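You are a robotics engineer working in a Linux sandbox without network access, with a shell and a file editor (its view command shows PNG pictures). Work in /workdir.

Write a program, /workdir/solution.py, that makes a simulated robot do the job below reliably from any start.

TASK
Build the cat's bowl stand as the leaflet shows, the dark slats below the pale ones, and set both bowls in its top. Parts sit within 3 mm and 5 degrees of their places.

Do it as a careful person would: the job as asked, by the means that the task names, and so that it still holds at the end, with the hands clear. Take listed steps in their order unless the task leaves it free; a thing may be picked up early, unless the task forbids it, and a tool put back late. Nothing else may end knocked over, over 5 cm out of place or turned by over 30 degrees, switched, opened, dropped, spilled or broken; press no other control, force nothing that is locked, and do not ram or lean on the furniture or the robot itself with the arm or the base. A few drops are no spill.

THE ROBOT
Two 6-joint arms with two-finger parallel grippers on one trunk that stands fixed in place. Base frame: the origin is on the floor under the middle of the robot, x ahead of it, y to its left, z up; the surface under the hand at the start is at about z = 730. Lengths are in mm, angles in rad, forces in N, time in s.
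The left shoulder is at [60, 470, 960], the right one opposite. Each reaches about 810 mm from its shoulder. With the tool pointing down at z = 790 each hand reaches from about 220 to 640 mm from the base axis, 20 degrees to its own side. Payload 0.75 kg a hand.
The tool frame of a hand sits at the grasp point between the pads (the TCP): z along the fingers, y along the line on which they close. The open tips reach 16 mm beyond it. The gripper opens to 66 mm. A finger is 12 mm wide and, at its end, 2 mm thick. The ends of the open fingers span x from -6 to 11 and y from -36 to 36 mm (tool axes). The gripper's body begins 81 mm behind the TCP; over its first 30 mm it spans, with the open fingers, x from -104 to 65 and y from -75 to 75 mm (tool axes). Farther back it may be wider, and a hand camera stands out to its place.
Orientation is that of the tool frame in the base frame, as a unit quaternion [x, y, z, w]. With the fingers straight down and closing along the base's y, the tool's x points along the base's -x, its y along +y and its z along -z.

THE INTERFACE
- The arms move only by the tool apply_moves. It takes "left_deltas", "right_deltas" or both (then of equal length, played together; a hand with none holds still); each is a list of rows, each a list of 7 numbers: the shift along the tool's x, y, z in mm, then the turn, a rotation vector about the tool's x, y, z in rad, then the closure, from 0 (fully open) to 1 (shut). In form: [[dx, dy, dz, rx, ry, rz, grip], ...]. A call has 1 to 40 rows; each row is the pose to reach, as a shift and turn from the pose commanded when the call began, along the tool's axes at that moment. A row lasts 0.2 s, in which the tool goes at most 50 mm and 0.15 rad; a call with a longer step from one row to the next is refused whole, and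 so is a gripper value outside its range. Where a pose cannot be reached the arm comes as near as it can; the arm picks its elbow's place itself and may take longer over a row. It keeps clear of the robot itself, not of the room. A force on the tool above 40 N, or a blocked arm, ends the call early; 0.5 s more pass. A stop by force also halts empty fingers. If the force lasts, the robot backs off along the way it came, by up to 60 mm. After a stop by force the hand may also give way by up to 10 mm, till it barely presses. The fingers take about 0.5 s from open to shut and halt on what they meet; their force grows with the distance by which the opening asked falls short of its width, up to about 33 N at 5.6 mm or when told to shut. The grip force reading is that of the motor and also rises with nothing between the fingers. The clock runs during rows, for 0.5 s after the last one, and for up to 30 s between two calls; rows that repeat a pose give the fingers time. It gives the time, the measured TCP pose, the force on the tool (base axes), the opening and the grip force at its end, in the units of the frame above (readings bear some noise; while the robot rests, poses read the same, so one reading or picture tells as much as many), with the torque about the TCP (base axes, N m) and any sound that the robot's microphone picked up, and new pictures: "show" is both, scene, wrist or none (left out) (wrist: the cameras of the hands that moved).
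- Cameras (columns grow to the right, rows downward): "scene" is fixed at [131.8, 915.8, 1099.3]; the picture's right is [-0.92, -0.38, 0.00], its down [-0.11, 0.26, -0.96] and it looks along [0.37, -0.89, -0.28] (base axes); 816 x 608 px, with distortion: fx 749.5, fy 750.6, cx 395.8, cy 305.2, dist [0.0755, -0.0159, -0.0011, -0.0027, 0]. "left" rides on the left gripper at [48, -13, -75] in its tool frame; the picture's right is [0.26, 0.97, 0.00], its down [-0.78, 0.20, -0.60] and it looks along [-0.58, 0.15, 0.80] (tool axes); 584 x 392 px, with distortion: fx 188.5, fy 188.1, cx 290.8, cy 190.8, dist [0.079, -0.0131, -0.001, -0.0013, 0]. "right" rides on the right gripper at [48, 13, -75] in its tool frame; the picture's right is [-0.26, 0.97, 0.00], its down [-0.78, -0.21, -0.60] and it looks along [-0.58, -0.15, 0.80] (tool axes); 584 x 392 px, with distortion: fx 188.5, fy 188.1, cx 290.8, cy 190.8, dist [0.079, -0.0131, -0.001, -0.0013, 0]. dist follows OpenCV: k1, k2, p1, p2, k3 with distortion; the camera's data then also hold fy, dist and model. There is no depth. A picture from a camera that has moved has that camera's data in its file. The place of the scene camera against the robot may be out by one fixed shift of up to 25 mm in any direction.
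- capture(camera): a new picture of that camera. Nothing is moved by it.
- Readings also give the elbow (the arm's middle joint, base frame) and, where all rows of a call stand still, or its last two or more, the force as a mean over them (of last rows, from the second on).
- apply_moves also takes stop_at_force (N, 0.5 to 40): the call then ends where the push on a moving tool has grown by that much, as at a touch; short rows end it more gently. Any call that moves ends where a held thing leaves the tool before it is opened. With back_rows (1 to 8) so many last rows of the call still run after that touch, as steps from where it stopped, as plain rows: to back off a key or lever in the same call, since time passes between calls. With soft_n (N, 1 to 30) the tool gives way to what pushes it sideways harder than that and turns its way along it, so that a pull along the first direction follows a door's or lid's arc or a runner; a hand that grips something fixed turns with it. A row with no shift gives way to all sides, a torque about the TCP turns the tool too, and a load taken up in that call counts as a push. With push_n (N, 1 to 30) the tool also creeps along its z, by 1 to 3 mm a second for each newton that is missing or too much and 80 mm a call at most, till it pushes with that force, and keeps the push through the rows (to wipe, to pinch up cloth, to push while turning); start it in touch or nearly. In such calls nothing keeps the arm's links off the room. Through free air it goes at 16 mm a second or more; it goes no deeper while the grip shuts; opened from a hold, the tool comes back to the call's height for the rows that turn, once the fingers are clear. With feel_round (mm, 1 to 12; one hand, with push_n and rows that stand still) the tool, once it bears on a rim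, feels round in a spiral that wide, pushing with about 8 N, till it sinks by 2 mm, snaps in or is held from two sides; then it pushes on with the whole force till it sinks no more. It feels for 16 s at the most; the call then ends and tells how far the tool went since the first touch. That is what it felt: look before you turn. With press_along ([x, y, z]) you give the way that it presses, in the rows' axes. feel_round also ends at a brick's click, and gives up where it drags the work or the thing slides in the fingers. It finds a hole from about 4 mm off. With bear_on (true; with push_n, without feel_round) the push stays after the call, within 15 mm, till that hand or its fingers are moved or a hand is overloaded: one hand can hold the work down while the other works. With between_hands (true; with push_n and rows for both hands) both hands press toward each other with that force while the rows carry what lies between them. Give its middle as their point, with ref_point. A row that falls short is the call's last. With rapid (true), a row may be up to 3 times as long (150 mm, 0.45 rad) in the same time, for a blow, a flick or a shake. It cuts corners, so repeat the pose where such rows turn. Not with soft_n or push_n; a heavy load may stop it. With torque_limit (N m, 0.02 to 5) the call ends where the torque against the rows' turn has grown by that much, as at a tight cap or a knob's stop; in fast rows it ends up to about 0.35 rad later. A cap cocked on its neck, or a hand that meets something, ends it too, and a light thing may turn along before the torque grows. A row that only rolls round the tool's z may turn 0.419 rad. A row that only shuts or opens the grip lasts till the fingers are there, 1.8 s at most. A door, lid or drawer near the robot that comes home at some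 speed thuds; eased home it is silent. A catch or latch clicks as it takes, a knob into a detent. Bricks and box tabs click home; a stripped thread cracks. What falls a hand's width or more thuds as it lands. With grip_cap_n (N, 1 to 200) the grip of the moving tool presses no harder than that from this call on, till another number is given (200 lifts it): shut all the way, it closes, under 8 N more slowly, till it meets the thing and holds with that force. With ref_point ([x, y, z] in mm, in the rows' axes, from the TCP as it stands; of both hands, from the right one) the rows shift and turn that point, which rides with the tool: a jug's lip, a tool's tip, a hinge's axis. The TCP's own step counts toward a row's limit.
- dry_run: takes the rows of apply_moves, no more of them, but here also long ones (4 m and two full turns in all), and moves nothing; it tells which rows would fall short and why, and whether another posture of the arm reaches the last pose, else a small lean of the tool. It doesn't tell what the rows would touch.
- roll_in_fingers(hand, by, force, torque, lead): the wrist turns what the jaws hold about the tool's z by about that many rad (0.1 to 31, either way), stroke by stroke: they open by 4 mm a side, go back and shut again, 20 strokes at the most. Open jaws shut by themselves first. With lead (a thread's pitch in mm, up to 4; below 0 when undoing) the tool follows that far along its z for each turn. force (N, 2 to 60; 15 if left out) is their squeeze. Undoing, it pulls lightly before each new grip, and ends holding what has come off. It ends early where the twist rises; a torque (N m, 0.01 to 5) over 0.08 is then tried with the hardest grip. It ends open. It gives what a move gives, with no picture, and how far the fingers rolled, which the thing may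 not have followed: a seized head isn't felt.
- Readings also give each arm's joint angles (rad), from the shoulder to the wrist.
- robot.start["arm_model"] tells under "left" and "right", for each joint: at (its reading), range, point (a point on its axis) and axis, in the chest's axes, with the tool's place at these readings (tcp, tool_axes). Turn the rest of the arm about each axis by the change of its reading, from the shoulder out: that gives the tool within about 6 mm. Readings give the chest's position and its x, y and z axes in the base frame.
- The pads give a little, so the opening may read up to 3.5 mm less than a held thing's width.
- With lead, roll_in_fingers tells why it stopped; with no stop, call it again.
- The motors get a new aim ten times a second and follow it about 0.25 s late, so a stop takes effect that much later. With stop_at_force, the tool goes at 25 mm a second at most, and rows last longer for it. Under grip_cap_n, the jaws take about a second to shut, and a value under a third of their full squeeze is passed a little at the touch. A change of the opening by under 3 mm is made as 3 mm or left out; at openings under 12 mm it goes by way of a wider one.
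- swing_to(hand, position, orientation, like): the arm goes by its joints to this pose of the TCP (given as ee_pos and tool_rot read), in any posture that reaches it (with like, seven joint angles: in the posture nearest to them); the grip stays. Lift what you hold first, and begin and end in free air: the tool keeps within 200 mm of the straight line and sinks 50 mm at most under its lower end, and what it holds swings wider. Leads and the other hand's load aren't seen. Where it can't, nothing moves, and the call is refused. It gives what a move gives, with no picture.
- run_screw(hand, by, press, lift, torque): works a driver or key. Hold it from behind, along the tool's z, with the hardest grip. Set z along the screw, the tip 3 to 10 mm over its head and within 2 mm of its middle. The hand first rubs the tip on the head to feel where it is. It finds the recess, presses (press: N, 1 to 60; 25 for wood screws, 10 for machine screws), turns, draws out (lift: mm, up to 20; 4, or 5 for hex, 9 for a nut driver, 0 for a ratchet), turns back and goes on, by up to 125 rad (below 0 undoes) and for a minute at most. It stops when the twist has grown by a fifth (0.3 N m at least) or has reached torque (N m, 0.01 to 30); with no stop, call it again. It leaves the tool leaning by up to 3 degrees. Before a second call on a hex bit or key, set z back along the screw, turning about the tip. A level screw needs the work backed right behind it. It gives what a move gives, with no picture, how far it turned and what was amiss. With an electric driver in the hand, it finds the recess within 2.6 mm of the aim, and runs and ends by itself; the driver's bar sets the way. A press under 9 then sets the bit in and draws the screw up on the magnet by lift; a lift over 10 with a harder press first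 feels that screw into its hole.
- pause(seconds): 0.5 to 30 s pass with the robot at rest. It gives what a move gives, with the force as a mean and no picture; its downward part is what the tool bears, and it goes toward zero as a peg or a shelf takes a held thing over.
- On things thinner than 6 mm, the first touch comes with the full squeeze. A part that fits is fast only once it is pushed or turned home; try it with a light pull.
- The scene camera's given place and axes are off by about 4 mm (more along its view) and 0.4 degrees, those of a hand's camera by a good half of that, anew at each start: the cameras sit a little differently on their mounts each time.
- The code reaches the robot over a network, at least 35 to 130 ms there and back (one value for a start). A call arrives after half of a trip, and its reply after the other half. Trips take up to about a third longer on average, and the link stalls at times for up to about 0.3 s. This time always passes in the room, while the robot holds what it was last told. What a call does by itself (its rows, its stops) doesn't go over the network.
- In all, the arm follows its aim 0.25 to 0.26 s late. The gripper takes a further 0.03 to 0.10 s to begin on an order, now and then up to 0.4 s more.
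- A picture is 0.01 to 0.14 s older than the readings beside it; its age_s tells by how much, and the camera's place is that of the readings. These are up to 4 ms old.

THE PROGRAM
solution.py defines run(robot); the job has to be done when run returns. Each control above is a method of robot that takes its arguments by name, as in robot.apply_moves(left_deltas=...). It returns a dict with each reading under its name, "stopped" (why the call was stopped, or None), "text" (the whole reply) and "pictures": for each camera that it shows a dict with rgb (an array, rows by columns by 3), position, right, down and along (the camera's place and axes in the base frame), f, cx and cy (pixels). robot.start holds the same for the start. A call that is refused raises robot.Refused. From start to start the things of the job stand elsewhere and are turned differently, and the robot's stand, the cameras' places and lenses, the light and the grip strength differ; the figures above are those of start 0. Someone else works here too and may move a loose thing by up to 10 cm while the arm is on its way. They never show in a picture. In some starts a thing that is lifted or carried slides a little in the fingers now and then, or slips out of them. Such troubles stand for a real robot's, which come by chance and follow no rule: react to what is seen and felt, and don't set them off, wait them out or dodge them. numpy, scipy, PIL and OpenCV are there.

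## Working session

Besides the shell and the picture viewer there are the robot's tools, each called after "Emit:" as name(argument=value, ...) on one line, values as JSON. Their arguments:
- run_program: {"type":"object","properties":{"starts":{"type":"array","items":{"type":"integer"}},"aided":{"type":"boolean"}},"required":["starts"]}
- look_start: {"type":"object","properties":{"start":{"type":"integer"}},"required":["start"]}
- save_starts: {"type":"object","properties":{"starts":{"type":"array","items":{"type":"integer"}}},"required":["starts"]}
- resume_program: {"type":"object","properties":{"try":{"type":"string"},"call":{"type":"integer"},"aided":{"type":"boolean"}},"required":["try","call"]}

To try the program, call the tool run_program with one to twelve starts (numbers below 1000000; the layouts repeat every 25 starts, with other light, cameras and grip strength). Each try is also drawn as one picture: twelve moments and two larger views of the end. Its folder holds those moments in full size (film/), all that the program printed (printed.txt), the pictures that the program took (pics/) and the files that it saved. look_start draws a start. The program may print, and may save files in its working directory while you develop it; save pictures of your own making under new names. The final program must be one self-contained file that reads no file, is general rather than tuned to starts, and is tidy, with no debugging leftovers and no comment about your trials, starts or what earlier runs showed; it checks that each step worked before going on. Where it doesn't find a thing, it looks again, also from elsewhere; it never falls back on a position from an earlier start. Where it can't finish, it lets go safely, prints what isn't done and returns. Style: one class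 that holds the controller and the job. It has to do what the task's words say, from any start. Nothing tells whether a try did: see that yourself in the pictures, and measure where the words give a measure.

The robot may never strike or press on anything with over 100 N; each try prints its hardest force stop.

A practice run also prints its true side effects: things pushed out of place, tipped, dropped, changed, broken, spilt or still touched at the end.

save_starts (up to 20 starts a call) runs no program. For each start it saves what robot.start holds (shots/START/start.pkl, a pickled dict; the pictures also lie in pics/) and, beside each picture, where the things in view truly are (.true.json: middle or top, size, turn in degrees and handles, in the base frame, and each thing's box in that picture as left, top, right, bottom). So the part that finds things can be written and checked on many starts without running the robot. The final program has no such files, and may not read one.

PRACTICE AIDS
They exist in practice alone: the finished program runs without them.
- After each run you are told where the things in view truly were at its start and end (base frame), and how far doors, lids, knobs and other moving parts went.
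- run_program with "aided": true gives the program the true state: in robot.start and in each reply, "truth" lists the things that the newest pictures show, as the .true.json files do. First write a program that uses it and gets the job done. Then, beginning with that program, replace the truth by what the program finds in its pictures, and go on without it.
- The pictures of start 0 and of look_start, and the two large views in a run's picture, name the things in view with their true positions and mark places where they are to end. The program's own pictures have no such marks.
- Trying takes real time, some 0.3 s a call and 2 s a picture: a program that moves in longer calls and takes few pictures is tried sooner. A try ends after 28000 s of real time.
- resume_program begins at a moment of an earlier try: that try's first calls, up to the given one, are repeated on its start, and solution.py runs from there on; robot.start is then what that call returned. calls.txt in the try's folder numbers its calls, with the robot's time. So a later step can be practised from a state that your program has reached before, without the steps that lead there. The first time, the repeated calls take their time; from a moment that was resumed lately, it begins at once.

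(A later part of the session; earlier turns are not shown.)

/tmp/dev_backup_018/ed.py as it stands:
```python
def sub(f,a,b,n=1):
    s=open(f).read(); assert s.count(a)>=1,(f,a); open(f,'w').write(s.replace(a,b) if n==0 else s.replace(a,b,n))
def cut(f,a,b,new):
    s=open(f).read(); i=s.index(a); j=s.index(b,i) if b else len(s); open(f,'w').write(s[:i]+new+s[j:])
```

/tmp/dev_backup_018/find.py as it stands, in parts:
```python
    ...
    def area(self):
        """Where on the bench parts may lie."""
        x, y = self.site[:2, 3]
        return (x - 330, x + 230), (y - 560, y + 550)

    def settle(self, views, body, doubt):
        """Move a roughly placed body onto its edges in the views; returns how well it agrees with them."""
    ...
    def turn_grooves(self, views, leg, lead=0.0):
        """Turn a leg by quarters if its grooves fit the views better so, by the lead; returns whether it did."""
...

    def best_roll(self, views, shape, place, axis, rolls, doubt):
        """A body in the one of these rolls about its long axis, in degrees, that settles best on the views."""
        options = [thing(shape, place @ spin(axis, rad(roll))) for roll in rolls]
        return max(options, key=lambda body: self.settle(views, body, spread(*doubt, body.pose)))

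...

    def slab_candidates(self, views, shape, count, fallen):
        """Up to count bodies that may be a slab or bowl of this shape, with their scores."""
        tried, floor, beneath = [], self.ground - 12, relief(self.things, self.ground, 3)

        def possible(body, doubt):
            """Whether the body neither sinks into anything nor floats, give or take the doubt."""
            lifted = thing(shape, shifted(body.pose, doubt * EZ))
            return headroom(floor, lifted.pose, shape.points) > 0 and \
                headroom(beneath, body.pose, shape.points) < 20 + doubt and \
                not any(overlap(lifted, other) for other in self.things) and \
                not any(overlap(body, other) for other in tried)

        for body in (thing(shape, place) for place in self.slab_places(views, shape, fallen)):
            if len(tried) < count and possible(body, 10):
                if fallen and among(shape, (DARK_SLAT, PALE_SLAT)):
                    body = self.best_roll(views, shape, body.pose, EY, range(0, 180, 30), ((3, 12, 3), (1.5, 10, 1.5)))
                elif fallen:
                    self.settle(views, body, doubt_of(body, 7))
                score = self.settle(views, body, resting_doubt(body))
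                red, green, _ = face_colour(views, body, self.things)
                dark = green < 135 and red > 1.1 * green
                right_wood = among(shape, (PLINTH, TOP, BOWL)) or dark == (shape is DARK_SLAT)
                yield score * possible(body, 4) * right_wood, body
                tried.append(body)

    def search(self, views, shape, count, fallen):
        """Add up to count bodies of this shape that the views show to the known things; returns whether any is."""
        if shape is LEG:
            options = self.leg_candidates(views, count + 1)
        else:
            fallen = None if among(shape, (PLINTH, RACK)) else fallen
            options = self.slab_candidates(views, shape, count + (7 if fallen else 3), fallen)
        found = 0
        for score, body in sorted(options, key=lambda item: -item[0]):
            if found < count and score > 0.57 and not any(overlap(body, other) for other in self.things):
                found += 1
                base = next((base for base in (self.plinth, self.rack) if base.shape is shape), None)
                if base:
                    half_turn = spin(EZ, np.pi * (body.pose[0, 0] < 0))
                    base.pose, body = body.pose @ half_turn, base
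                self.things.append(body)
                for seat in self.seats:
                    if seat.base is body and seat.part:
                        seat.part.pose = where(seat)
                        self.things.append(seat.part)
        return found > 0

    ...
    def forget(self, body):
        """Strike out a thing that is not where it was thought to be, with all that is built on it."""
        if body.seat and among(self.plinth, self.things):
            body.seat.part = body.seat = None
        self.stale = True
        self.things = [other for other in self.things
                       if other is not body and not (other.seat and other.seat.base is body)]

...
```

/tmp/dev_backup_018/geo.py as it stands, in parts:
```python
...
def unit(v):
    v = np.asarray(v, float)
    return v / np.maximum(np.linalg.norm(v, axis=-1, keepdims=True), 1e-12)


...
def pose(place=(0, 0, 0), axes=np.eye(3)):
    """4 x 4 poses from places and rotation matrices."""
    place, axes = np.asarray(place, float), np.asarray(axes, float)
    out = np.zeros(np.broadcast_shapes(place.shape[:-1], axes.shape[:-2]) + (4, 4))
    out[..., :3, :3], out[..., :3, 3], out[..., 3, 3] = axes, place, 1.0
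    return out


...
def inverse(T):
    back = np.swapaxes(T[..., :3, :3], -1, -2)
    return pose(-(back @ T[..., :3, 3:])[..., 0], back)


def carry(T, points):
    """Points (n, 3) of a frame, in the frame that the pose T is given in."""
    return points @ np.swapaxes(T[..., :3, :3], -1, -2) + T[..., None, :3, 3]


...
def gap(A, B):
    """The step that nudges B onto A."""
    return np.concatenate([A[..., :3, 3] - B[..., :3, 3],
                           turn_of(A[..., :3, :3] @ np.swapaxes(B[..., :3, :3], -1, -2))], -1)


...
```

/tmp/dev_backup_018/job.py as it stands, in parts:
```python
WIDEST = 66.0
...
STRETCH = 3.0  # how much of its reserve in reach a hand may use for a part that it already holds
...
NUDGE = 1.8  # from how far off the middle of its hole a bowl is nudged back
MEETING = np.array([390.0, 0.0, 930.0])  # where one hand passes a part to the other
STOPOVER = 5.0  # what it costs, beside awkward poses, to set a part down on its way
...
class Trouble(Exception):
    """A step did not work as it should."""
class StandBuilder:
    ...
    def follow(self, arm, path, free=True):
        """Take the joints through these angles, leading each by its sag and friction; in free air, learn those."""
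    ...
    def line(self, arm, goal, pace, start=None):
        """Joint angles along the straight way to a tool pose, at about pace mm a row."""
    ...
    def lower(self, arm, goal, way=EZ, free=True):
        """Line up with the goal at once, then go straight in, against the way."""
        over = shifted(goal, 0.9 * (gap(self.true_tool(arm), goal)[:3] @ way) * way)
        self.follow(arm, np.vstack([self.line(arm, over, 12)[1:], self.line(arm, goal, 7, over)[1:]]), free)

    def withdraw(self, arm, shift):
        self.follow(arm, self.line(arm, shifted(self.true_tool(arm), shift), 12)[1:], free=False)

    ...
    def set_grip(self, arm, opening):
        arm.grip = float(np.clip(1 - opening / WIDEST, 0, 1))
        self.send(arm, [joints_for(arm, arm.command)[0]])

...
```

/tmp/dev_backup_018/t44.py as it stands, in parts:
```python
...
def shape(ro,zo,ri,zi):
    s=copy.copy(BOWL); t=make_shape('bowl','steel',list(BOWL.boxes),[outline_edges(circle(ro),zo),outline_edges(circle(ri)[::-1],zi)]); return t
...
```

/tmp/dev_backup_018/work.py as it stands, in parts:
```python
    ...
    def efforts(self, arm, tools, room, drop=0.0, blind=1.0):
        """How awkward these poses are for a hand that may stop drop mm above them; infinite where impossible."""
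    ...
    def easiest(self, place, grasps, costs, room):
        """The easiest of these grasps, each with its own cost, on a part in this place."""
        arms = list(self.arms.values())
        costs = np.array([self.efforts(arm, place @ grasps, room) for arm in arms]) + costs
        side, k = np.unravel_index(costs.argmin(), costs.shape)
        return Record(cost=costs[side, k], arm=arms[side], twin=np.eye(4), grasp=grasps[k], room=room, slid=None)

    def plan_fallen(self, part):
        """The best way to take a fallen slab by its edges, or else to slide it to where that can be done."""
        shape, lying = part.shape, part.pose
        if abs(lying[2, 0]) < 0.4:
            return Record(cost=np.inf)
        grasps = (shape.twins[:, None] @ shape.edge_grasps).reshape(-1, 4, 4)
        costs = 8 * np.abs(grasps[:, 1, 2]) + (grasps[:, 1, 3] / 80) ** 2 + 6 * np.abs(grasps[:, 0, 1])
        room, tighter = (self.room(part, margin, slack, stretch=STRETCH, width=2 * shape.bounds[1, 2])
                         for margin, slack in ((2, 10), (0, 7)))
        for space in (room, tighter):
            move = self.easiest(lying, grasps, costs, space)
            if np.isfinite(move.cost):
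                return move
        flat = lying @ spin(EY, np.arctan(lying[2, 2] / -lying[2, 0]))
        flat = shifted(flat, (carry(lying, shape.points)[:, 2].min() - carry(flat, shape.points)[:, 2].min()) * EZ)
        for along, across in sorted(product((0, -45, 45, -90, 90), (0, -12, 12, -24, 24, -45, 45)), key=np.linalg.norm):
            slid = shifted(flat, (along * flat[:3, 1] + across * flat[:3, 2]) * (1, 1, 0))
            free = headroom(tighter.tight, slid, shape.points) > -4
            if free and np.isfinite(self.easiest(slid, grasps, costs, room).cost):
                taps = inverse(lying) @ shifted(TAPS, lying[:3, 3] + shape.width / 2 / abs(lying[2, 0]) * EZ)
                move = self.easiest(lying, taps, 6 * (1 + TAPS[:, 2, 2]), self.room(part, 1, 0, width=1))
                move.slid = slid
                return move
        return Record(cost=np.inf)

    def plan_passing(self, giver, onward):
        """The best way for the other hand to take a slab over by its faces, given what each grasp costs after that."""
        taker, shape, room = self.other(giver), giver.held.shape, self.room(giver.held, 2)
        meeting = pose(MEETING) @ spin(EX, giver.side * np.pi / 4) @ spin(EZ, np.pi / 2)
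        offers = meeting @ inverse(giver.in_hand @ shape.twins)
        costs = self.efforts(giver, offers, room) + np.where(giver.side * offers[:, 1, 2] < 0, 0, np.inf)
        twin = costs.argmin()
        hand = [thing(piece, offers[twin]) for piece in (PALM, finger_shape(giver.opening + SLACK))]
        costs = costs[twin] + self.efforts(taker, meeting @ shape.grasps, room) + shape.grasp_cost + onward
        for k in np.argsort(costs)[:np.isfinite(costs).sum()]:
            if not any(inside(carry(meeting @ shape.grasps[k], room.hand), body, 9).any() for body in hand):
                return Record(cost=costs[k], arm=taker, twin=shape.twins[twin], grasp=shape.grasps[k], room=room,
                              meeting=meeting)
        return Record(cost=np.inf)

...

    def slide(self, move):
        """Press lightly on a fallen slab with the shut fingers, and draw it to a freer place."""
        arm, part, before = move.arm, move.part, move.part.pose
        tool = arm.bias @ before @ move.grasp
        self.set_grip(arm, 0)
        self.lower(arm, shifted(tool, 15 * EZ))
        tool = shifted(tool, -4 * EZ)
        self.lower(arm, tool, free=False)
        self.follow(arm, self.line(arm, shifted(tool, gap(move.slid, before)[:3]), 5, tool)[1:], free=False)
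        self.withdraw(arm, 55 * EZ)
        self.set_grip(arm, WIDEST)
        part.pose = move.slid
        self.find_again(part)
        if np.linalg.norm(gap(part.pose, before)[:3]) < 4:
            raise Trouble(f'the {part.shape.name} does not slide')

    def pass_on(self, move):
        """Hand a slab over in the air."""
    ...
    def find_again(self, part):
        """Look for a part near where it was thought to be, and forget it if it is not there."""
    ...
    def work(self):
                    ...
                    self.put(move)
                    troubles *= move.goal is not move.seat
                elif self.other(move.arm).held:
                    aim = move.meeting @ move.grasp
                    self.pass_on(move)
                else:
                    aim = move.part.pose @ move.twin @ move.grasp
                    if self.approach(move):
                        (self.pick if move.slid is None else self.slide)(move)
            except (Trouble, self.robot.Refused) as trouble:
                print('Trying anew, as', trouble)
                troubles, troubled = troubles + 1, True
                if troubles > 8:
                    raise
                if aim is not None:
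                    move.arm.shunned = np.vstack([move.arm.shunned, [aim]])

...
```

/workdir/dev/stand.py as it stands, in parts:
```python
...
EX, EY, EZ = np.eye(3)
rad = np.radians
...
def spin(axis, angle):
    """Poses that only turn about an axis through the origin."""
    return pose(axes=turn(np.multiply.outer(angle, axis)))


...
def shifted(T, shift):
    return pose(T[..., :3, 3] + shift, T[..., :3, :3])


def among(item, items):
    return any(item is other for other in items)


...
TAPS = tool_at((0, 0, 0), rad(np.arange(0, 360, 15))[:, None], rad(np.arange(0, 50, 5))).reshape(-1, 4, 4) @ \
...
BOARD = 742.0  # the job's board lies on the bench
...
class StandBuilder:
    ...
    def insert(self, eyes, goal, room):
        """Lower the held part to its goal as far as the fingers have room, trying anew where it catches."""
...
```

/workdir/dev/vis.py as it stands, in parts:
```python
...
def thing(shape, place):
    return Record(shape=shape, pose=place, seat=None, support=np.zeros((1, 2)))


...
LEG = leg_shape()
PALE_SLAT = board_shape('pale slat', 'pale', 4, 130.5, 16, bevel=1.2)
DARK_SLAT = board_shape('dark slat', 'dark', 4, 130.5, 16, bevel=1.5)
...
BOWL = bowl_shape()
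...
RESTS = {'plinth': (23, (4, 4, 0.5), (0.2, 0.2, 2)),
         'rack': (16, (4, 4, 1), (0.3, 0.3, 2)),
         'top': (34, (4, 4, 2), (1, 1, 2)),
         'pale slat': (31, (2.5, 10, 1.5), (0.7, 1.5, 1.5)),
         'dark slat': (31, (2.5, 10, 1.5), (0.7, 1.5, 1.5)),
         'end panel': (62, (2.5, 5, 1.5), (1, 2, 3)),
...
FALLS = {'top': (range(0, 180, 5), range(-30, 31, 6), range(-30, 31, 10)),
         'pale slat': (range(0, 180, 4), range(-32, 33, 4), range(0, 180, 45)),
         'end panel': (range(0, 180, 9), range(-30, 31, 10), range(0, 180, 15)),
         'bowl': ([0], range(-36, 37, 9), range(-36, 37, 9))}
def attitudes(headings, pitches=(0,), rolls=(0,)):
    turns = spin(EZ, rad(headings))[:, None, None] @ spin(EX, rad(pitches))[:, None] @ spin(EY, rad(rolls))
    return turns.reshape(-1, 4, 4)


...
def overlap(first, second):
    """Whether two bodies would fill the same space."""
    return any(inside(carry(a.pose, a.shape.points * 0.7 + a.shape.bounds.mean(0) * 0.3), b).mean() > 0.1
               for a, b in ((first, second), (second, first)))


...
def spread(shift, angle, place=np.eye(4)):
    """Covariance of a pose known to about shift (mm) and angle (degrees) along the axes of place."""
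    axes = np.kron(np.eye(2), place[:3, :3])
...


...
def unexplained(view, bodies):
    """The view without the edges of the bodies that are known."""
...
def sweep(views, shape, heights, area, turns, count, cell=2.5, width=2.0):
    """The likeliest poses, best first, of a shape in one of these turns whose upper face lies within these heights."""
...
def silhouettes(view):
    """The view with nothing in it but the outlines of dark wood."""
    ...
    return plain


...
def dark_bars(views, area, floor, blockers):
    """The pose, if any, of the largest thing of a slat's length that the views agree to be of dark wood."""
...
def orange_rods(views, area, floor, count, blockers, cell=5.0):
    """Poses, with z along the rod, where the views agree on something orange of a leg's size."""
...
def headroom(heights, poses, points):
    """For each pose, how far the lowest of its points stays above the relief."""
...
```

```bash
cd /workdir/dev; sed -n 1,330p vis.py | grep -n "def \|^[A-Z_]* = " ; grep -n "def resting_doubt" -A14 *.py | grep -v "^stand" | head -40; grep -n "def doubt_of" -A10 vis.py geo.py plan.py; grep -n "^RESTS\|^FALLS" -A6 vis.py plan.py job.py
```

```text
11:def box(x, y, z):
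15:def outline_edges(corners, z, side=1):
22:def upright_edges(corners, low, high):
27:def prism_edges(corners, low, high):
32:def rectangle(x, y, at=(0, 0)):
36:def circle(radius, at=(0, 0), count=48):
41:def box_points(span, spacing=1e3):
47:def make_shape(name, kind, boxes, edges, hulls=None, bevel=0.0):
60:def board_shape(name, kind, x, y, z, holes=(), bevel=0.0):
66:def leg_shape(half=14.0, tenon=8.0, groove=4.6, body=32.0, end=47.0, chamfer=2.4):
87:def bowl_shape(outer=57.6, bead=0.7, base=39.0, height=39.0):
96:def solid(*boxes):
101:def thing(shape, place):
106:CORNERS = rectangle(60.0, 140.0)
107:BOWL_HOLES = np.array([(0, -66.0), (0, 66.0)])
108:BOWL_MOUTH = 48.6
109:RACK_HOLES = np.array([(0, y) for y in (-108.0, -36.0, 36.0, 108.0)])
110:PLINTH = board_shape('plinth', 'pale', 80, 160, 10, [rectangle(8.4, 8.4, at) for at in CORNERS])
111:TOP = board_shape('top', 'pale', 80, 160, 8,
113:RACK = board_shape('rack', 'pale', 20, 135, 8, [rectangle(9.2, 9.2, at) for at in RACK_HOLES])
114:LEG = leg_shape()
115:PALE_SLAT = board_shape('pale slat', 'pale', 4, 130.5, 16, bevel=1.2)
116:DARK_SLAT = board_shape('dark slat', 'dark', 4, 130.5, 16, bevel=1.5)
117:PANEL = board_shape('end panel', 'pale', 4, 50.5, 31.5, bevel=1.2)
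118:BOWL = bowl_shape()
119:KIT = ((PLINTH, 1), (RACK, 1), (TOP, 1), (LEG, 4), (DARK_SLAT, 2), (PALE_SLAT, 2), (PANEL, 2), (BOWL, 2))
121:RESTS = {'plinth': (23, (4, 4, 0.5), (0.2, 0.2, 2)),
129:FALLS = {'top': (range(0, 180, 5), range(-30, 31, 6), range(-30, 31, 10)),
135:def attitudes(headings, pitches=(0,), rolls=(0,)):
140:def resting_doubt(body):
147:def doubt_of(body, distance):
153:def inside(points, body, margin=0.0):
159:def overlap(first, second):
167:def camera_pose(picture):
172:def project(view, points):
185:def pixels(view, points):
191:def sample(image, at):
201:def make_view(picture, place, mount=np.eye(4)):
211:def blocked(eye, points, bodies, margin=0.35):
233:def edge_points(view, body, blockers=(), spacing=5.0):
278:def warmth(rgb):
283:def find_steps(view, body, found, reach):
309:def crowded(found):
320:def spread(shift, angle, place=np.eye(4)):
326:def leverage(lever):
--
--
vis.py:140:def resting_doubt(body):
vis.py-141-    """How far a body that was found may be off, given that it rests on something."""
vis.py-142-    if body.shape is LEG or body.pose[2, 2] ** 2 < 0.98:
vis.py-143-        return spread(3, 5)
vis.py-144-    return spread(*RESTS[body.shape.name][1:], body.pose)
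vis.py-145-
vis.py-146-
vis.py-147-def doubt_of(body, distance):
vis.py-148-    """The covariance of a body whose corners may be off by about this distance."""
vis.py-149-    half = np.ptp(body.shape.points, axis=0) / 2
vis.py-150-    return spread(distance, np.degrees(distance / np.maximum(np.sqrt(half @ half - half ** 2), 35)), body.pose)
vis.py-151-
vis.py-152-
vis.py-153-def inside(points, body, margin=0.0):
vis.py-154-    """Which points lie in the body, widened by the margin."""
vis.py:147:def doubt_of(body, distance):
vis.py-148-    """The covariance of a body whose corners may be off by about this distance."""
vis.py-149-    half = np.ptp(body.shape.points, axis=0) / 2
vis.py-150-    return spread(distance, np.degrees(distance / np.maximum(np.sqrt(half @ half - half ** 2), 35)), body.pose)
vis.py-151-
vis.py-152-
vis.py-153-def inside(points, body, margin=0.0):
vis.py-154-    """Which points lie in the body, widened by the margin."""
vis.py-155-    inner = carry(inverse(body.pose), points)[:, None]
vis.py-156-    return ((inner > body.shape.boxes[:, 0] - margin) & (inner < body.shape.boxes[:, 1] + margin)).all(2).any(1)
vis.py-157-
vis.py:121:RESTS = {'plinth': (23, (4, 4, 0.5), (0.2, 0.2, 2)),
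vis.py-122-         'rack': (16, (4, 4, 1), (0.3, 0.3, 2)),
vis.py-123-         'top': (34, (4, 4, 2), (1, 1, 2)),
vis.py-124-         'pale slat': (31, (2.5, 10, 1.5), (0.7, 1.5, 1.5)),
vis.py-125-         'dark slat': (31, (2.5, 10, 1.5), (0.7, 1.5, 1.5)),
vis.py-126-         'end panel': (62, (2.5, 5, 1.5), (1, 2, 3)),
vis.py-127-         'bowl': (39, (6, 6, 5), (10, 10, 0.1))}
--
vis.py:129:FALLS = {'top': (range(0, 180, 5), range(-30, 31, 6), range(-30, 31, 10)),
vis.py-130-         'pale slat': (range(0, 180, 4), range(-32, 33, 4), range(0, 180, 45)),
vis.py-131-         'end panel': (range(0, 180, 9), range(-30, 31, 10), range(0, 180, 15)),
vis.py-132-         'bowl': ([0], range(-36, 37, 9), range(-36, 37, 9))}
vis.py-133-
vis.py-134-
vis.py-135-def attitudes(headings, pitches=(0,), rolls=(0,)):
```

```bash
cd /workdir/dev; cat ed.py build.py; grep -n "silhouettes" find.py work.py see.py vis.py; grep -n "snap\|def " tracer.py | head -60
```

```text
def sub(f,a,b,n=1):
    s=open(f).read(); assert s.count(a)>=1,(f,a); open(f,'w').write(s.replace(a,b) if n==0 else s.replace(a,b,n))
def cut(f,a,b,new):
    s=open(f).read(); i=s.index(a); j=s.index(b,i) if b else len(s); open(f,'w').write(s[:i]+new+s[j:])
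"""python build.py [final | dev [MAIN]]: joins the pieces into dev/stand.py and writes solution.py"""
import sys,os,re
D='/workdir/dev/'
def text(n):
    s=open(D+n).read()
    return re.sub(r'^(from \S+ import .*|import \S+( as \S+)?)\n','',s,flags=re.M).strip('\n')+'\n'
HEAD=open(D+'head.txt').read()
body=HEAD+'\n'+text('geo.py')+'\n\n'+text('vis.py')+'\n\n'+''.join(text(n)+'\n\n' for n in ('plan.py',) if os.path.exists(D+n))+text('job.py')+''.join('\n'+text(n) for n in ('see.py','find.py','work.py') if os.path.exists(D+n))
open(D+'stand.py','w').write(body)
mode=sys.argv[1] if len(sys.argv)>1 else ''
if mode=='final':
    open('/workdir/solution.py','w').write(body+'\n\ndef run(robot):\n    StandBuilder(robot).build()\n')
elif mode=='dev':
    open('/workdir/solution.py','w').write(body+'\n\n'+open(D+'rig.py').read()+'\n'+open(D+'tracer.py').read()+(open(D+sys.argv[3]).read() if len(sys.argv)>3 else '')+'\ndef run(robot):\n    dev_run(robot,%r)\n'%(sys.argv[2] if len(sys.argv)>2 else 'build'))
vis.py:587:def silhouettes(view):
4:def say(*a):
8:def g6(g): return '[%.1f %.1f %.1f|%.1f %.1f %.1f]'%(*g[:3],*np.degrees(g[3:]))
9:def tl(T): return 'h%d/l%d'%(np.degrees(np.arctan2(-T[0,1],T[1,1])),np.degrees(np.arctan2(-T[2,0],-T[2,2])))
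10:def overlay(view,bodies,scale=2):
24:    def p(s,*a): say('#%d'%s.robot.n,*a)
25:    def travel(s,arm,goal):
29:    def lower(s,arm,goal,way=EZ,free=True):
33:    def set_grip(s,arm,o):
36:    def report(s,tag,views,part,g,pl):
45:    def dump(s,views):
49:    def picture(s,name):
55:    def err(s,views,part):
63:    def second_guess(s,views,part,doubt,elsewhere=()):
67:    def turn_grooves(s,views,leg,lead=0.0):
71:    snapf=None
72:    def snap(s,kind,views,part,arg=None):
73:        if s.snapf is None: s.snapf=open(s.out+'/snaps.pkl','wb')
78:            arms={n:dict({k:copy.copy(v) for k,v in vars(a).items() if k not in('held','lens')},held=ix(a.held)) for n,a in s.arms.items()}),s.snapf); s.snapf.flush()
79:    def look(s,views,part,distance):
80:        s.snap('look',views,part,distance)
82:    def watch(s,views):
83:        s.snap('watch',views,views[0].arm.held); a=views[0].arm; T,pl=a.in_hand.copy(),s.plinth.pose; r=super().watch(views); s.report('watch',views,a.held,gap(a.in_hand,T),pl); return r
84:    def forget(s,b):
86:    def search_all(s,views):
87:        s.snap('search',views,s.plinth)
91:    def approach(s,move):
94:    def pass_on(s,move):
96:    def sweep_across(s,arm,goal):
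98:    def off_centre(s,arm,bowl):
104:    def set_down(s,arm):
106:    def put(s,move):
110:def dev_run(robot,main):
```

```bash
cd /workdir/dev; export OMP_NUM_THREADS=1 OPENBLAS_NUM_THREADS=1; cat > /tmp/e1.py <<'EOF'
import sys; sys.path.insert(0,'/workdir/dev')
from ed import *
cut('find.py','    def best_roll(','    def slab_candidates(','''    def best_of(self, shape, places, *stages):
        """A body in the one of these places that settles best; each stage names views, a shift and an angle."""
        options = [thing(shape, place) for place in places]
        return max(options, key=lambda body: sum(self.settle(views, body, spread(shift, angle, body.pose))
                                                 for views, shift, angle in stages))

    def leg_candidates(self, views, count):
        for place in orange_rods(views, self.area(), BOARD, count, self.things):
            leg = self.best_of(LEG, place @ spin(EZ, rad([0, 30, 60])), (views, (2.5, 2.5, 4), (5, 5, 12)))
            self.turn_grooves(views, leg)
            yield self.settle(views, leg, spread(1.5, 3)), leg

    def dark_places(self, views):
        """A fallen dark slat shows few edges against the bench, so it is placed by the outline of its colour."""
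        outlines = [silhouettes(view) for view in views]
        stages = (outlines, (5, 12, 5), (2, 10, 2)), (outlines, (2, 4, 2), (1, 8, 1)), (views, (1, 2, 1), (0.5, 4, 0.5))
        return [self.best_of(DARK_SLAT, [*place @ ROLLS, *shifted(place, -15 * EZ) @ ROLLS], *stages).pose
                for place in dark_bars(views, self.area(), BOARD - 4, self.things)]

    def slab_places(self, views, shape, fallen):
        """Likely poses, best first: as the part is laid out, or in any attitude within the area where it has fallen."""
        if not fallen:
            headings = [0] if shape is BOWL else np.arange(0, 180, 290 / shape.bounds[1, 1])
            return sweep(views, shape, np.array([BOARD + RESTS[shape.name][0]]), self.area(), attitudes(headings), 60)
        if shape is DARK_SLAT:
            return self.dark_places(views)
        return sweep((unexplained(view, self.things) for view in views), shape, BOARD + np.arange(-4, 140, 5), fallen,
                     attitudes(*FALLS[shape.name]), 90, 3.0 + np.ptp(fallen[1]) / 1000, 2.5)

''')
sub('find.py','''                if fallen and among(shape, (DARK_SLAT, PALE_SLAT)):
                    body = self.best_roll(views, shape, body.pose, EY, range(0, 180, 30), ((3, 12, 3), (1.5, 10, 1.5)))
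                elif fallen:
''','''                if fallen and shape is PALE_SLAT:
                    body = self.best_of(shape, body.pose @ ROLLS, (views, (3, 12, 3), (1.5, 10, 1.5)))
                elif fallen and shape is not DARK_SLAT:
''')
sub('find.py',"if found < count and score > 0.57 and not any(overlap(body, other) for other in self.things):",
 "if found < count and score > needed and not any(overlap(body, other) for other in self.things):")
sub('find.py',"        found = 0\n","        found, needed = 0, 0.62 if fallen and shape is not LEG else 0.57\n")
sub('vis.py',"         'bowl': ([0], range(-36, 37, 9), range(-36, 37, 9))}\n","         'bowl': ([0], range(-36, 37, 9), range(-36, 37, 9))}\nROLLS = spin(EY, rad(np.arange(0, 180, 30)))\n")
EOF
python /tmp/e1.py; python build.py; sed -n 119,136p vis.py; (for r in 018_start53 018_start55 017_start53; do python t46.py $r dark; done > /tmp/a.txt 2>&1 & for r in 018_start81 018_start60 017_start55 017_start60; do python t46.py $r dark; done > /tmp/b.txt 2>&1; wait); cat /tmp/a.txt /tmp/b.txt
```

```text
KIT = ((PLINTH, 1), (RACK, 1), (TOP, 1), (LEG, 4), (DARK_SLAT, 2), (PALE_SLAT, 2), (PANEL, 2), (BOWL, 2))
# How each stands as it is laid out: the height of its upper face, and how far its place and turn may be off.
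RESTS = {'plinth': (23, (4, 4, 0.5), (0.2, 0.2, 2)),
         'rack': (16, (4, 4, 1), (0.3, 0.3, 2)),
         'top': (34, (4, 4, 2), (1, 1, 2)),
         'pale slat': (31, (2.5, 10, 1.5), (0.7, 1.5, 1.5)),
         'dark slat': (31, (2.5, 10, 1.5), (0.7, 1.5, 1.5)),
         'end panel': (62, (2.5, 5, 1.5), (1, 2, 3)),
         'bowl': (39, (6, 6, 5), (10, 10, 0.1))}
# How each may lie after a fall, in degrees: its headings, pitches and rolls.
FALLS = {'top': (range(0, 180, 5), range(-30, 31, 6), range(-30, 31, 10)),
         'pale slat': (range(0, 180, 4), range(-32, 33, 4), range(0, 180, 45)),
         'end panel': (range(0, 180, 9), range(-30, 31, 10), range(0, 180, 15)),
         'bowl': ([0], range(-36, 37, 9), range(-36, 37, 9))}
ROLLS = spin(EY, rad(np.arange(0, 180, 30)))


def attitudes(headings, pitches=(0,), rolls=(0,)):
#424 20 11s *0.80/284(d2 t87)
#517 22 14s *0.80/405(d0 t85)
#561 21 14s *0.80/485(d1 t87)
#607 22 12s *0.83/285(d1 t88)
#653 22 13s *0.82/371(d1 t86)
#717 21 12s *0.67/331(d0 t81)
#251 22 11s *0.85/356(d2 t88)
#343 21 11s *0.83/404(d0 t42)
#441 22 13s *0.62/397(d3 t60)
#485 21 13s *0.65/427(d1 t60)
#531 22 12s *0.90/289(d1 t41)
#577 22 11s 
#621 21 11s *0.76/200(d1 t80)
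#667 22 13s *0.90/352(d0 t41)
#713 22 13s *0.64/458(d2 t61)
#759 22 11s *0.74/151(d1 t88)
#238 21 11s *0.84/323(d1 t80)
#344 20 11s *0.86/351(d1 t84)
#390 22 12s *0.89/347(d0 t85)
#456 21 13s *0.90/436(d0 t85)
#522 22 12s *0.84/321(d1 t85)
#591 22 13s *0.86/453(d2 t82)
#635 21 12s *0.91/327(d2 t80)
#292 21 11s *0.85/489(d1 t65)
#391 20 11s *0.84/324(d0 t65)
#431 19 4s 
#477 22 13s *0.79/483(d1 t65)
#523 22 11s *0.79/388(d1 t65)
#567 21 11s *0.83/358(d1 t66)
#611 21 13s *0.84/498(d1 t65)
#657 22 12s *0.86/392(d1 t66)
#703 22 12s *0.78/440(d0 t65)
#399 20 11s *0.62/424(d2 t88)
#445 22 12s *0.80/315(d2 t89)
#489 21 12s *0.68/123(d2 t88)
#533 21 11s *0.77/292(d1 t89)
#579 22 11s *0.00/287(d2 t89)
#623 21 11s *0.66/136(d2 t87)
#669 22 12s *0.61/356(d3 t73)
#715 22 12s *0.00/215(d2 t89)
```

```bash
cd /workdir/dev; export OMP_NUM_THREADS=1 OPENBLAS_NUM_THREADS=1; grep -n -i "slide\|DROPPED\|anew\|FORGET" ../runs/018_start53/trace.txt | cut -c1-200 | head -50; sed -n 24,36p tracer.py; sed -n 84,116p tracer.py
```

```text
36:#110 DROPPED leg at [ 555. -313.  849.] opening 14.9
108:#246 DROPPED dark slat at [412. 155. 854.] opening 0.0
111:#247 FORGET dark slat [424.  56. 839.] 0.88
151:#381 FORGET dark slat [486.  56. 750.] 0.39
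170:#471 FORGET dark slat [474.  14. 742.] 0.84
173:#517 FORGET dark slat [471.  21. 748.] 0.64
176:#561 FORGET dark slat [658.  78. 755.] 0.74
179:#607 FORGET dark slat [537. 440. 761.] 0.57
189:#672 FORGET dark slat [472.   5. 745.] 0.65
212:#766 FORGET dark slat [474.  -1. 748.] 0.79
    def p(s,*a): say('#%d'%s.robot.n,*a)
    def travel(s,arm,goal):
        r=super().travel(arm,goal); g=gap(s.true_tool(arm),goal)
        if np.abs(g[:3]).max()>8: s.p('travel',arm.name,goal[:3,3].round(),'MISS',g6(g))
        return r
    def lower(s,arm,goal,way=EZ,free=True):
        super().lower(arm,goal,way,free); g=gap(s.true_tool(arm),goal)
        h=misfit(arm.held,s.goal)[:,2] if arm.held and s.goal else None
        s.p('  down' if not free else '  low',g6(g),'F%.0f'%s.robot.last[arm.name+'_wrist_force'][2],'' if h is None else 'h %.1f..%.1f'%(h.min(),h.max()))
    def set_grip(s,arm,o):
        super().set_grip(arm,o)
        if o==0: s.p('  shut %.1f'%arm.opening)
    def report(s,tag,views,part,g,pl):
    def forget(s,b):
        s.p('FORGET',b.shape.name,b.pose[:3,3].round(),'%.2f'%agreement(b) if hasattr(b,'support') else ''); super().forget(b)
    def search_all(s,views):
        s.snap('search',views,s.plinth)
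        old=list(s.things); super().search_all(views)
        s.p('FOUND',' '.join('%s%s:%.2f'%(b.shape.name,b.pose[:3,3].round().astype(int).tolist(),agreement(b)) for b in s.things if not among(b,old)) if s.rounds else len(s.things),'MISSING',[(a.name,n) for a,n in s.missing()])
        if s.rounds or s.missing(): s.dump(views)
    def approach(s,move):
        part=move.part; s.goal=None; s.p('PICK',part.shape.name,part.pose[:3,3].round(),move.arm.name,carry(move.grasp,PINCH[None])[0].round(),tl(part.pose@move.twin@move.grasp),'cost %.1f open %d'%(move.cost,move.room.opening),'for',move.goal.name if hasattr(move,'goal') else 'passing' if move.slid is None else 'SLIDING '+g6(gap(move.slid,part.pose)))
        return super().approach(move)
    def pass_on(s,move):
        s.p('PASS',move.part.shape.name,'to',move.arm.name,carry(move.grasp,PINCH[None])[0].round(),tl(move.grasp),'cost %.1f'%move.cost); return super().pass_on(move)
    def sweep_across(s,arm,goal):
        a=arm.aim; super().sweep_across(arm,goal); s.p('  sweep',g6(gap(arm.aim,a)),g6(gap(s.true_tool(arm),arm.aim)),'F%.0f'%s.robot.last[arm.name+'_wrist_force'][2])
    def off_centre(s,arm,bowl):
        o=super().off_centre(arm,bowl); T=s.robot.last.get('truth') or []; tr=''
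        if s.tp:
            R=spin(EZ,-rad((s.tp['yaw']+180)%180-90))[:2,:2]
            tr=min((R@(np.array(t['centre'])-s.tp['centre'])[:2]-bowl.seat.local[:2,3] for t in T if 'cat bowl' in t['name']),key=np.linalg.norm,default='')
        s.p('  OFF',arm.name,(-o[:2]).round(1),'truth',tr,'%.2f'%agreement(bowl),tl(s.true_tool(arm))); return o
    def set_down(s,arm):
        s.p('SETDOWN',arm.held.shape.name); return super().set_down(arm)
    def put(s,move):
        s.goal=move.goal; s.p('PUT',move.goal.name,where(move.goal)[:3,3].round(),tl(where(move.goal)@inverse(move.arm.in_hand@move.twin)))
        try: return super().put(move)
        finally: s.goal=None
def dev_run(robot,main):
    LOGF[0]=open('trace.txt','w'); t=time.time()
    b=Dev(Logged(robot)); import builtins
    globals()['print']=lambda *a: b.p('TROUBLE',*a[1:]) if a[0]=='Trying anew, as' else builtins.print(*a)
    try: getattr(b,main)()
    except Exception: say(traceback.format_exc()); print(traceback.format_exc()[-300:])
    say('real %.0f s'%(time.time()-t),'cpu %.0f'%time.process_time(),'undone',[x.name for x in b.seats if not x.part])
```

```bash
cd /workdir/dev; sed -n 108,215p ../runs/018_start53/trace.txt | cut -c1-170
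```

```text
#246 DROPPED dark slat at [412. 155. 854.] opening 0.0
#246 TROUBLE the left hand was stopped: injected drop
#247   shut 0.0
#247 FORGET dark slat [424.  56. 839.] 0.88
#297 FOUND dark slat[486, 56, 750]:0.59 MISSING []
#297 PICK dark slat [ 524. -143.  758.] right [ -0. -70.   1.] h0/l0 cost 12.5 open 21 for rack
#300   look rs 0.54 n=[90 53] [0.5 -0.7 -0.3|-1.6 -0.1 0.1]
#311   look llrrs 0.73 n=[ 98  94 150 130  53] [-0.8 0.5 0.2|1.2 -0.1 -0.0]
#311 PICK dark slat [ 524. -143.  758.] right [ -0. -70.   1.] h0/l0 cost 12.5 open 21 for rack
#314   look rs 0.57 n=[81 52] [0.6 -0.4 -0.3|-1.1 0.0 -0.0]
#316   low [-0.3 -0.9 -0.7|-0.1 0.3 0.1] F1 
#317   down [-1.3 -1.1 -1.0|-0.0 0.1 0.1] F2 
#318   shut 6.8
#320   watch r 0.57 n=[81] [-0.0 -0.1 -0.0|0.0 -0.0 -0.1] ?dark slat[486  56] 0.30/60
#320 PUT rack [420. -14. 774.] h89/l0
#323   watch rs 0.83 n=[82 50] [0.1 -0.1 -1.9|0.0 -1.1 0.1] goal [5.0 -0.7 33.6|1.5 -0.6 -0.3]
#324   low [8.8 -2.8 12.0|0.7 -1.3 -1.2] F18 h 18.2..21.6
#327   GUESS merit was -16.2 [-1.1 -13.1 38.0|29.8 -0.8 0.4]
#327   watch rs 0.80 n=[94 44] [13.2 -0.5 -39.0|-0.2 -30.2 0.4] goal [1.1 -8.9 59.2|31.0 -0.9 -0.1]
#327 TROUBLE the rack is out of reach with this grasp
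#328   shut 7.1
#328 SETDOWN dark slat
#331   down [-0.6 -0.6 -4.2|-0.3 -0.2 -0.1] F1 
#332   down [0.7 1.6 -1.2|0.2 -0.3 -0.0] F1 
#333   down [-2.9 -1.5 -6.3|-0.5 0.4 0.2] F1 
#334   down [0.3 0.5 -2.2|-0.3 -0.3 0.0] F1 
#335   down [1.0 2.1 1.0|0.2 -0.2 -0.3] F4 
#350   look llrrs 0.83 n=[177 131 175 132  58] [1.7 3.9 -0.1|0.1 0.1 -0.0]
#350 PICK dark slat [421. -10. 774.] left [ 0. 80.  1.] h-90/l49 cost 6.5 open 21 for far dark slat
#354   look ls 0.85 n=[84 56] [-0.1 0.4 0.1|-0.0 0.1 -0.1]
#356   low [1.0 -0.8 1.1|-0.2 0.2 0.1] F2 
#357   down [1.6 -0.6 0.5|-0.2 -0.3 -0.1] F2 
#358   shut 7.1
#360   watch l 0.85 n=[47] [0.1 -0.2 -0.0|0.1 0.1 0.5]
#360 PUT far dark slat [630.  57. 781.] h-89/l50
#365   watch lrs 0.94 n=[ 47 144  53] [-0.4 -0.1 -0.6|-0.1 -0.2 0.0] goal [-1.0 2.3 84.3|-0.3 0.7 0.2] ?dark slat[486  56] 0.34/73
#366   low [-1.1 0.9 -2.6|0.0 0.3 -0.4] F1 h 68.4..68.4
#368   watch lr 0.93 n=[ 30 134] [0.1 0.4 -0.2|-0.2 0.0 -0.1] goal [-1.6 0.5 68.1|-0.0 0.3 -0.2]
#369   down [1.4 0.2 1.9|-0.1 -0.5 0.1] F2 h 57.7..58.4
#372   watch lrs 0.85 n=[ 11 122  46] [-0.1 -0.2 -0.2|0.1 0.0 0.1] goal [1.1 0.5 57.9|0.0 -0.5 0.1]
#373   down [-0.8 -0.2 -1.6|0.1 0.3 -0.3] F1 h 34.1..34.5
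#374   down [0.9 -1.0 2.3|-0.1 -0.4 0.1] F2 h 31.2..31.6
#381   look lrs 0.88 n=[50 28 46] [-0.0 0.1 0.2|-0.0 -0.0 -0.2] goal [0.1 0.1 0.2|-0.0 -0.0 -0.2] ?dark slat[486  56] 0.39/78
#381 FORGET dark slat [486.  56. 750.] 0.39
#381 TROUBLE no dark slat is found within reach
#424 FOUND dark slat[474, 59, 747]:0.72 MISSING []
#424 PICK dark slat [474.  59. 747.] left [10.  0.  0.] h179/l0 cost 0.0 open 1 for SLIDING [-12.6 -89.9 -0.0|-0.0 -0.1 -0.0]
#428   look ls 0.79 n=[75 61] [-0.7 -0.3 -0.3|-0.0 0.3 -0.2]
#429   shut 0.0
#430   low [0.3 0.2 0.8|-0.1 -0.1 -0.2] F1 
#431   down [0.3 0.0 3.6|0.1 -0.0 0.1] F7 
#447   GUESS merit was -34.7 [11.8 67.7 -0.7|0.2 -5.3 -0.6]
#447   look llrrs 0.81 n=[113  69  74  85  43] [8.6 65.8 -0.5|0.0 -5.3 -0.1]
#447 PICK dark slat [470.  35. 746.] left [10.  1. -1.] h-89/l5 cost 0.0 open 1 for SLIDING [-0.4 -45.0 -1.5|0.0 5.3 0.0]
#451   look ls 0.71 n=[98 43] [-0.3 -0.3 -0.2|-0.0 0.5 0.1]
#452   shut 0.0
#453   low [-0.5 0.3 0.8|0.0 -0.2 -0.1] F2 
#454   down [0.2 -1.1 4.7|-0.1 -0.2 -0.2] F8 
#467   look llrrs 0.62 n=[160  80 166 137  42] [0.9 -0.7 1.1|0.2 -4.8 -0.0] ERR[ -1.6 -31.5  -0.9]
#467 PICK dark slat [470. -11. 746.] left [10.  2. -0.] h-74/l15 cost 0.3 open 1 for SLIDING [0.0 0.0 -1.3|0.0 4.8 0.0]
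#471   GUESS merit was 33.2 [3.6 25.6 -2.9|-0.4 -2.0 -0.2]
#471   look ls 0.84 n=[97 39] [4.0 25.3 -3.2|-0.4 -4.0 -0.0] ERR[ 2.2 -6.2 -4.1]
#471 FORGET dark slat [474.  14. 742.] 0.84
#471 TROUBLE no dark slat is found within reach
#517 FOUND dark slat[471, 21, 748]:0.64 MISSING []
#517 FORGET dark slat [471.  21. 748.] 0.64
#517 TROUBLE no dark slat is found within reach
#561 FOUND dark slat[658, 78, 755]:0.74 MISSING []
#561 FORGET dark slat [658.  78. 755.] 0.74
#561 TROUBLE no dark slat is found within reach
#607 FOUND dark slat[537, 440, 761]:0.57 MISSING []
#607 FORGET dark slat [537. 440. 761.] 0.57
#607 TROUBLE no dark slat is found within reach
#653 FOUND dark slat[472, 20, 746]:0.75 MISSING []
#653 PICK dark slat [472.  20. 746.] left [10.  0.  2.] h-14/l9 cost 0.1 open 1 for SLIDING [-0.5 -45.0 -1.1|-0.0 -4.0 0.0]
#656   look ls 0.88 n=[191  53] [0.3 0.1 0.3|-0.1 -1.9 0.1]
#657   shut 0.0
#658   low [-0.1 -0.7 2.0|-0.2 -0.1 0.1] F2 
#659   down [1.0 -1.0 4.9|-0.3 -0.4 0.2] F6 
#672   GUESS merit was 38.0 [-0.4 29.3 -1.1|-0.0 -8.8 -0.2]
#672   look llrrs 0.65 n=[178  74 150 121  42] [1.1 29.5 0.6|0.1 -8.2 0.1]
#672 FORGET dark slat [472.   5. 745.] 0.65
#672 TROUBLE no dark slat is found within reach
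#717 FOUND dark slat[475, 7, 755]:0.56 MISSING []
#717 PICK dark slat [475.   7. 755.] left [-1. 92.  0.] h-91/l-1 cost 3.4 open 39 for passing
#720   GUESS merit was 2.2 [1.1 -3.2 0.2|0.3 -8.0 1.2]
#720   look ls 0.75 n=[96 32] [0.5 -3.3 1.0|0.2 -9.4 1.2] ERR[ 2.1 -1.5  9.4]
#722   low [-0.2 -1.5 1.4|-0.5 -0.1 0.1] F2 
#723   down [-1.8 -6.6 9.1|-0.4 -0.7 -1.0] F13 
#737   look llrrs 0.73 n=[ 96  96 164  80  37] [0.7 -0.3 0.2|-0.2 1.0 0.3] ERR[ 1.3 -0.6  9.5]
#737 TROUBLE the fingers missed the dark slat
#737 PICK dark slat [476.   4. 756.] right [-2.  0.  0.] h90/l1 cost 1.2 open 39 for passing
#740   GUESS merit was 28.7 [-1.7 5.9 1.8|0.3 -0.7 0.5]
#740   look rs 0.78 n=[108  36] [-2.0 6.3 2.3|0.4 -0.4 0.5] ERR[-0.9  5.5 11.8]
#740 PICK dark slat [474.  10. 758.] right [-1. 23.  0.] h90/l1 cost 1.8 open 42 for passing
#743   look rs 0.78 n=[98 35] [0.5 0.1 -0.4|0.2 0.0 0.1] ERR[-0.4  5.6 11.4]
#745   low [-0.7 -0.5 -1.1|-0.5 0.2 -0.1] F1 
#746   down [0.4 0.9 4.0|0.1 -0.4 0.2] F5 
#747   shut 0.0
#762   look llrrs 0.58 n=[161  76 158  95  37] [-1.5 -1.5 0.2|-0.5 -0.7 0.3] PLINTH [1.6 0.0 0.0|-0.0 0.0 0.1] ERR[-0.7  4.3 11.7]
#762 TROUBLE the fingers missed the dark slat
#762 PICK dark slat [473.   9. 758.] left [-2. 46.  0.] h-88/l-1 cost 2.9 open 42 for passing
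#766   GUESS merit was 26.4 [0.2 -9.1 -11.4|-1.2 9.5 -0.4]
#766   look ls 0.79 n=[113  38] [0.9 -9.2 -10.7|-1.0 8.5 -0.8] PLINTH [0.8 0.2 0.0|-0.0 0.0 0.1] ERR[-0.8 -4.9  1. ]
#766 FORGET dark slat [474.  -1. 748.] 0.79
#766 TROUBLE no dark slat is found within reach
real 1577 s cpu 270 undone ['near dark slat', 'far pale slat', 'near pale slat', 'right end panel', 'left end panel', 'top', 'right bowl', 'left bowl']
```

```bash
cd /workdir/dev; export OMP_NUM_THREADS=1 OPENBLAS_NUM_THREADS=1; cat > /tmp/e2.py <<'EOF'
import sys; sys.path.insert(0,'/workdir/dev')
from ed import *
cut('work.py','    def plan_fallen(','    def plan_passing(','''    def plan_fallen(self, part):
        """The best way to take a fallen slab by its edges, or else to push it to where that can be done."""
        shape = part.shape
        if abs(part.pose[2, 0]) < 0.4:
            return Record(cost=np.inf)
        part.pose = shifted(part.pose, max(BOARD + shape.width / 2 - part.pose[2, 3], 0) * EZ)
        grasps = (shape.twins[:, None] @ shape.edge_grasps).reshape(-1, 4, 4)
        costs = 8 * np.abs(grasps[:, 1, 2]) + (grasps[:, 1, 3] / 80) ** 2 + 6 * np.abs(grasps[:, 0, 1])
        room, tighter = (self.room(part, margin, slack, stretch=STRETCH, width=2 * shape.bounds[1, 2])
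                         for margin, slack in ((2, 10), (0, 7)))
        for space in (room, tighter):
            move = self.easiest(part.pose, grasps, costs, space)
            if np.isfinite(move.cost):
                return move
        pushes = (self.plan_push(part, edge, lambda place: np.isfinite(self.easiest(place, grasps, costs, room).cost))
                  for edge in np.array([EY, -EY, EZ, -EZ]) * shape.bounds[1])
        return min(pushes, key=lambda move: move.cost)

    def plan_push(self, part, edge, handy):
        """The best way to push a fallen slab by this point of its edge, till it lies flat in a handy place."""
        lying, points, room = part.pose, 0.9 * part.shape.points, self.room(part, 1, 0, stretch=STRETCH, width=1)
        way = -unit(lying[:3, :3] @ edge * (1, 1, 0))
        flat = lying @ spin(EY, np.arctan(lying[2, 2] / -lying[2, 0]))
        flat = shifted(flat, (carry(lying, points)[:, 2].min() - carry(flat, points)[:, 2].min() + 1) * EZ)
        tools = shifted(TAPS, lying[:3, 3] + lying[:3, :3] @ edge - RUN_UP * way - 1.5 * EZ)
        at_first = min(headroom(room.tight, lying, points), 0)
        for stroke in np.outer(np.arange(20, 220, 15), way):
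            if headroom(room.tight, shifted(lying, stroke), points) < at_first - 4:
                break
            if headroom(room.tight, shifted(flat, stroke), points) > -4 and handy(shifted(flat, stroke - 12 * way)):
                path = shifted(tools, np.linspace(0, stroke + RUN_UP * way, 6)[:, None])
                costs = np.array([self.efforts(arm, path, room, blind=0.3).max(0) for arm in self.arms.values()])
                costs += np.linalg.norm(stroke) / 40 + 4 * (1 + tools[:, 2, 2]) - np.abs(tools[:, :3, 1] @ way)
                side, k = np.unravel_index(costs.argmin(), costs.shape)
                return Record(cost=costs[side, k], arm=list(self.arms.values())[side], twin=np.eye(4), room=room,
                              grasp=inverse(lying) @ tools[k], slid=shifted(flat, stroke))
        return Record(cost=np.inf)

''')
cut('work.py','    def slide(','    def pass_on(','''    def push(self, move):
        """Push a fallen slab to a freer place with the shut fingers."""
        arm, part, before = move.arm, move.part, move.part.pose
        tool, stroke = arm.bias @ before @ move.grasp, gap(move.slid, before)[:3] * (1, 1, 0)
        self.set_grip(arm, 0)
        self.lower(arm, shifted(tool, 20 * EZ))
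        self.lower(arm, tool, free=False)
        self.follow(arm, self.line(arm, shifted(tool, stroke + (RUN_UP - 4) * unit(stroke)), 6, tool)[1:], free=False)
        self.withdraw(arm, 55 * EZ - 8 * unit(stroke))
        self.set_grip(arm, WIDEST)
        part.pose = move.slid
        self.find_again(part)
        if np.linalg.norm(gap(part.pose, before)[:3]) < 4:
            raise Trouble(f'the {part.shape.name} does not slide')

''')
sub('work.py','(self.pick if move.slid is None else self.slide)(move)','(self.pick if move.slid is None else self.push)(move)')
sub('job.py',"MEETING = ","RUN_UP = 15.0  # how far behind a slab the fingers come down to push it\nMEETING = ")
sub('find.py','''        """Strike out a thing that is not where it was thought to be, with all that is built on it."""
''','''        """Strike out a thing that is not where it was thought to be, with all that is built on it."""
''')
EOF
python /tmp/e2.py; python build.py; grep -n "def shifted" -A8 geo.py; (python t52.py 018_start81 238 456 635 > /tmp/a.txt 2>&1;  python t52.py 018_start76 472 >> /tmp/a.txt 2>&1) & (python t52.py 018_start53 424 517 717 > /tmp/b.txt 2>&1; python t52.py 018_start68 556 >> /tmp/b.txt 2>&1); wait; cat /tmp/a.txt /tmp/b.txt
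```

```text
62:def shifted(T, shift):
63-    return pose(T[..., :3, 3] + shift, T[..., :3, :3])
64-
65-
66-def among(item, items):
67-    return any(item is other for other in items)
68-
69-
70-def skew(v):
#237 FOUND dark slat[459, 77, 745]:0.84 MISSING []
16s
dark slat [ 523. -110.  758.] t0: right [ -0. -70.   1.] h0/l0 cost 12.7 open 21 goal rack 2.1s
dark slat [459.  77. 746.] t81: right [  -4. -146.   -1.] h15/l19 cost 2.0 open 1 SLIDE [0.2 95.0 -1.1|0.0 8.5 -0.0] 2.3s
#455 FOUND dark slat[460, 78, 746]:0.88 MISSING []
18s
dark slat [460.  78. 746.] t87: left [  4. 146.   1.] h0/l4 cost 0.6 open 1 SLIDE [-0.4 -65.0 0.4|-0.0 -2.3 -0.0] 3.3s
#634 FOUND dark slat[483, 116, 753]:0.65 MISSING []
5s
dark slat [483. 116. 753.] t10: 3.0s
#471 FOUND end panel[543, 244, 759]:0.80 MISSING []
16s
end panel [543. 244. 759.] t66: left [  5. -65.   0.] h-75/l14 cost 4.7 open 1 SLIDE [-199.9 -6.9 -10.0|23.5 0.8 -0.1] 0.8s
#423 FOUND dark slat[474, 59, 747]:0.72 MISSING []
16s
dark slat [474.  59. 747.] t89: left [  4. 145.   1.] h0/l10 cost 1.1 open 1 SLIDE [-0.5 -80.0 0.9|-0.0 -0.3 0.0] 3.2s
#516 FOUND dark slat[472, 20, 746]:0.69 MISSING []
20s
dark slat [472.  20. 746.] t85: left [  4. 145.   1.] h0/l10 cost -0.0 open 1 SLIDE [-0.5 -35.0 -0.0|-0.1 -4.1 0.0] 3.2s
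#716 FOUND dark slat[474, 5, 746]:0.71 MISSING []
18s
dark slat [474.   5. 746.] t88: 3.1s
#555 FOUND  MISSING [('top', 1), ('leg', 1)]
30s
```

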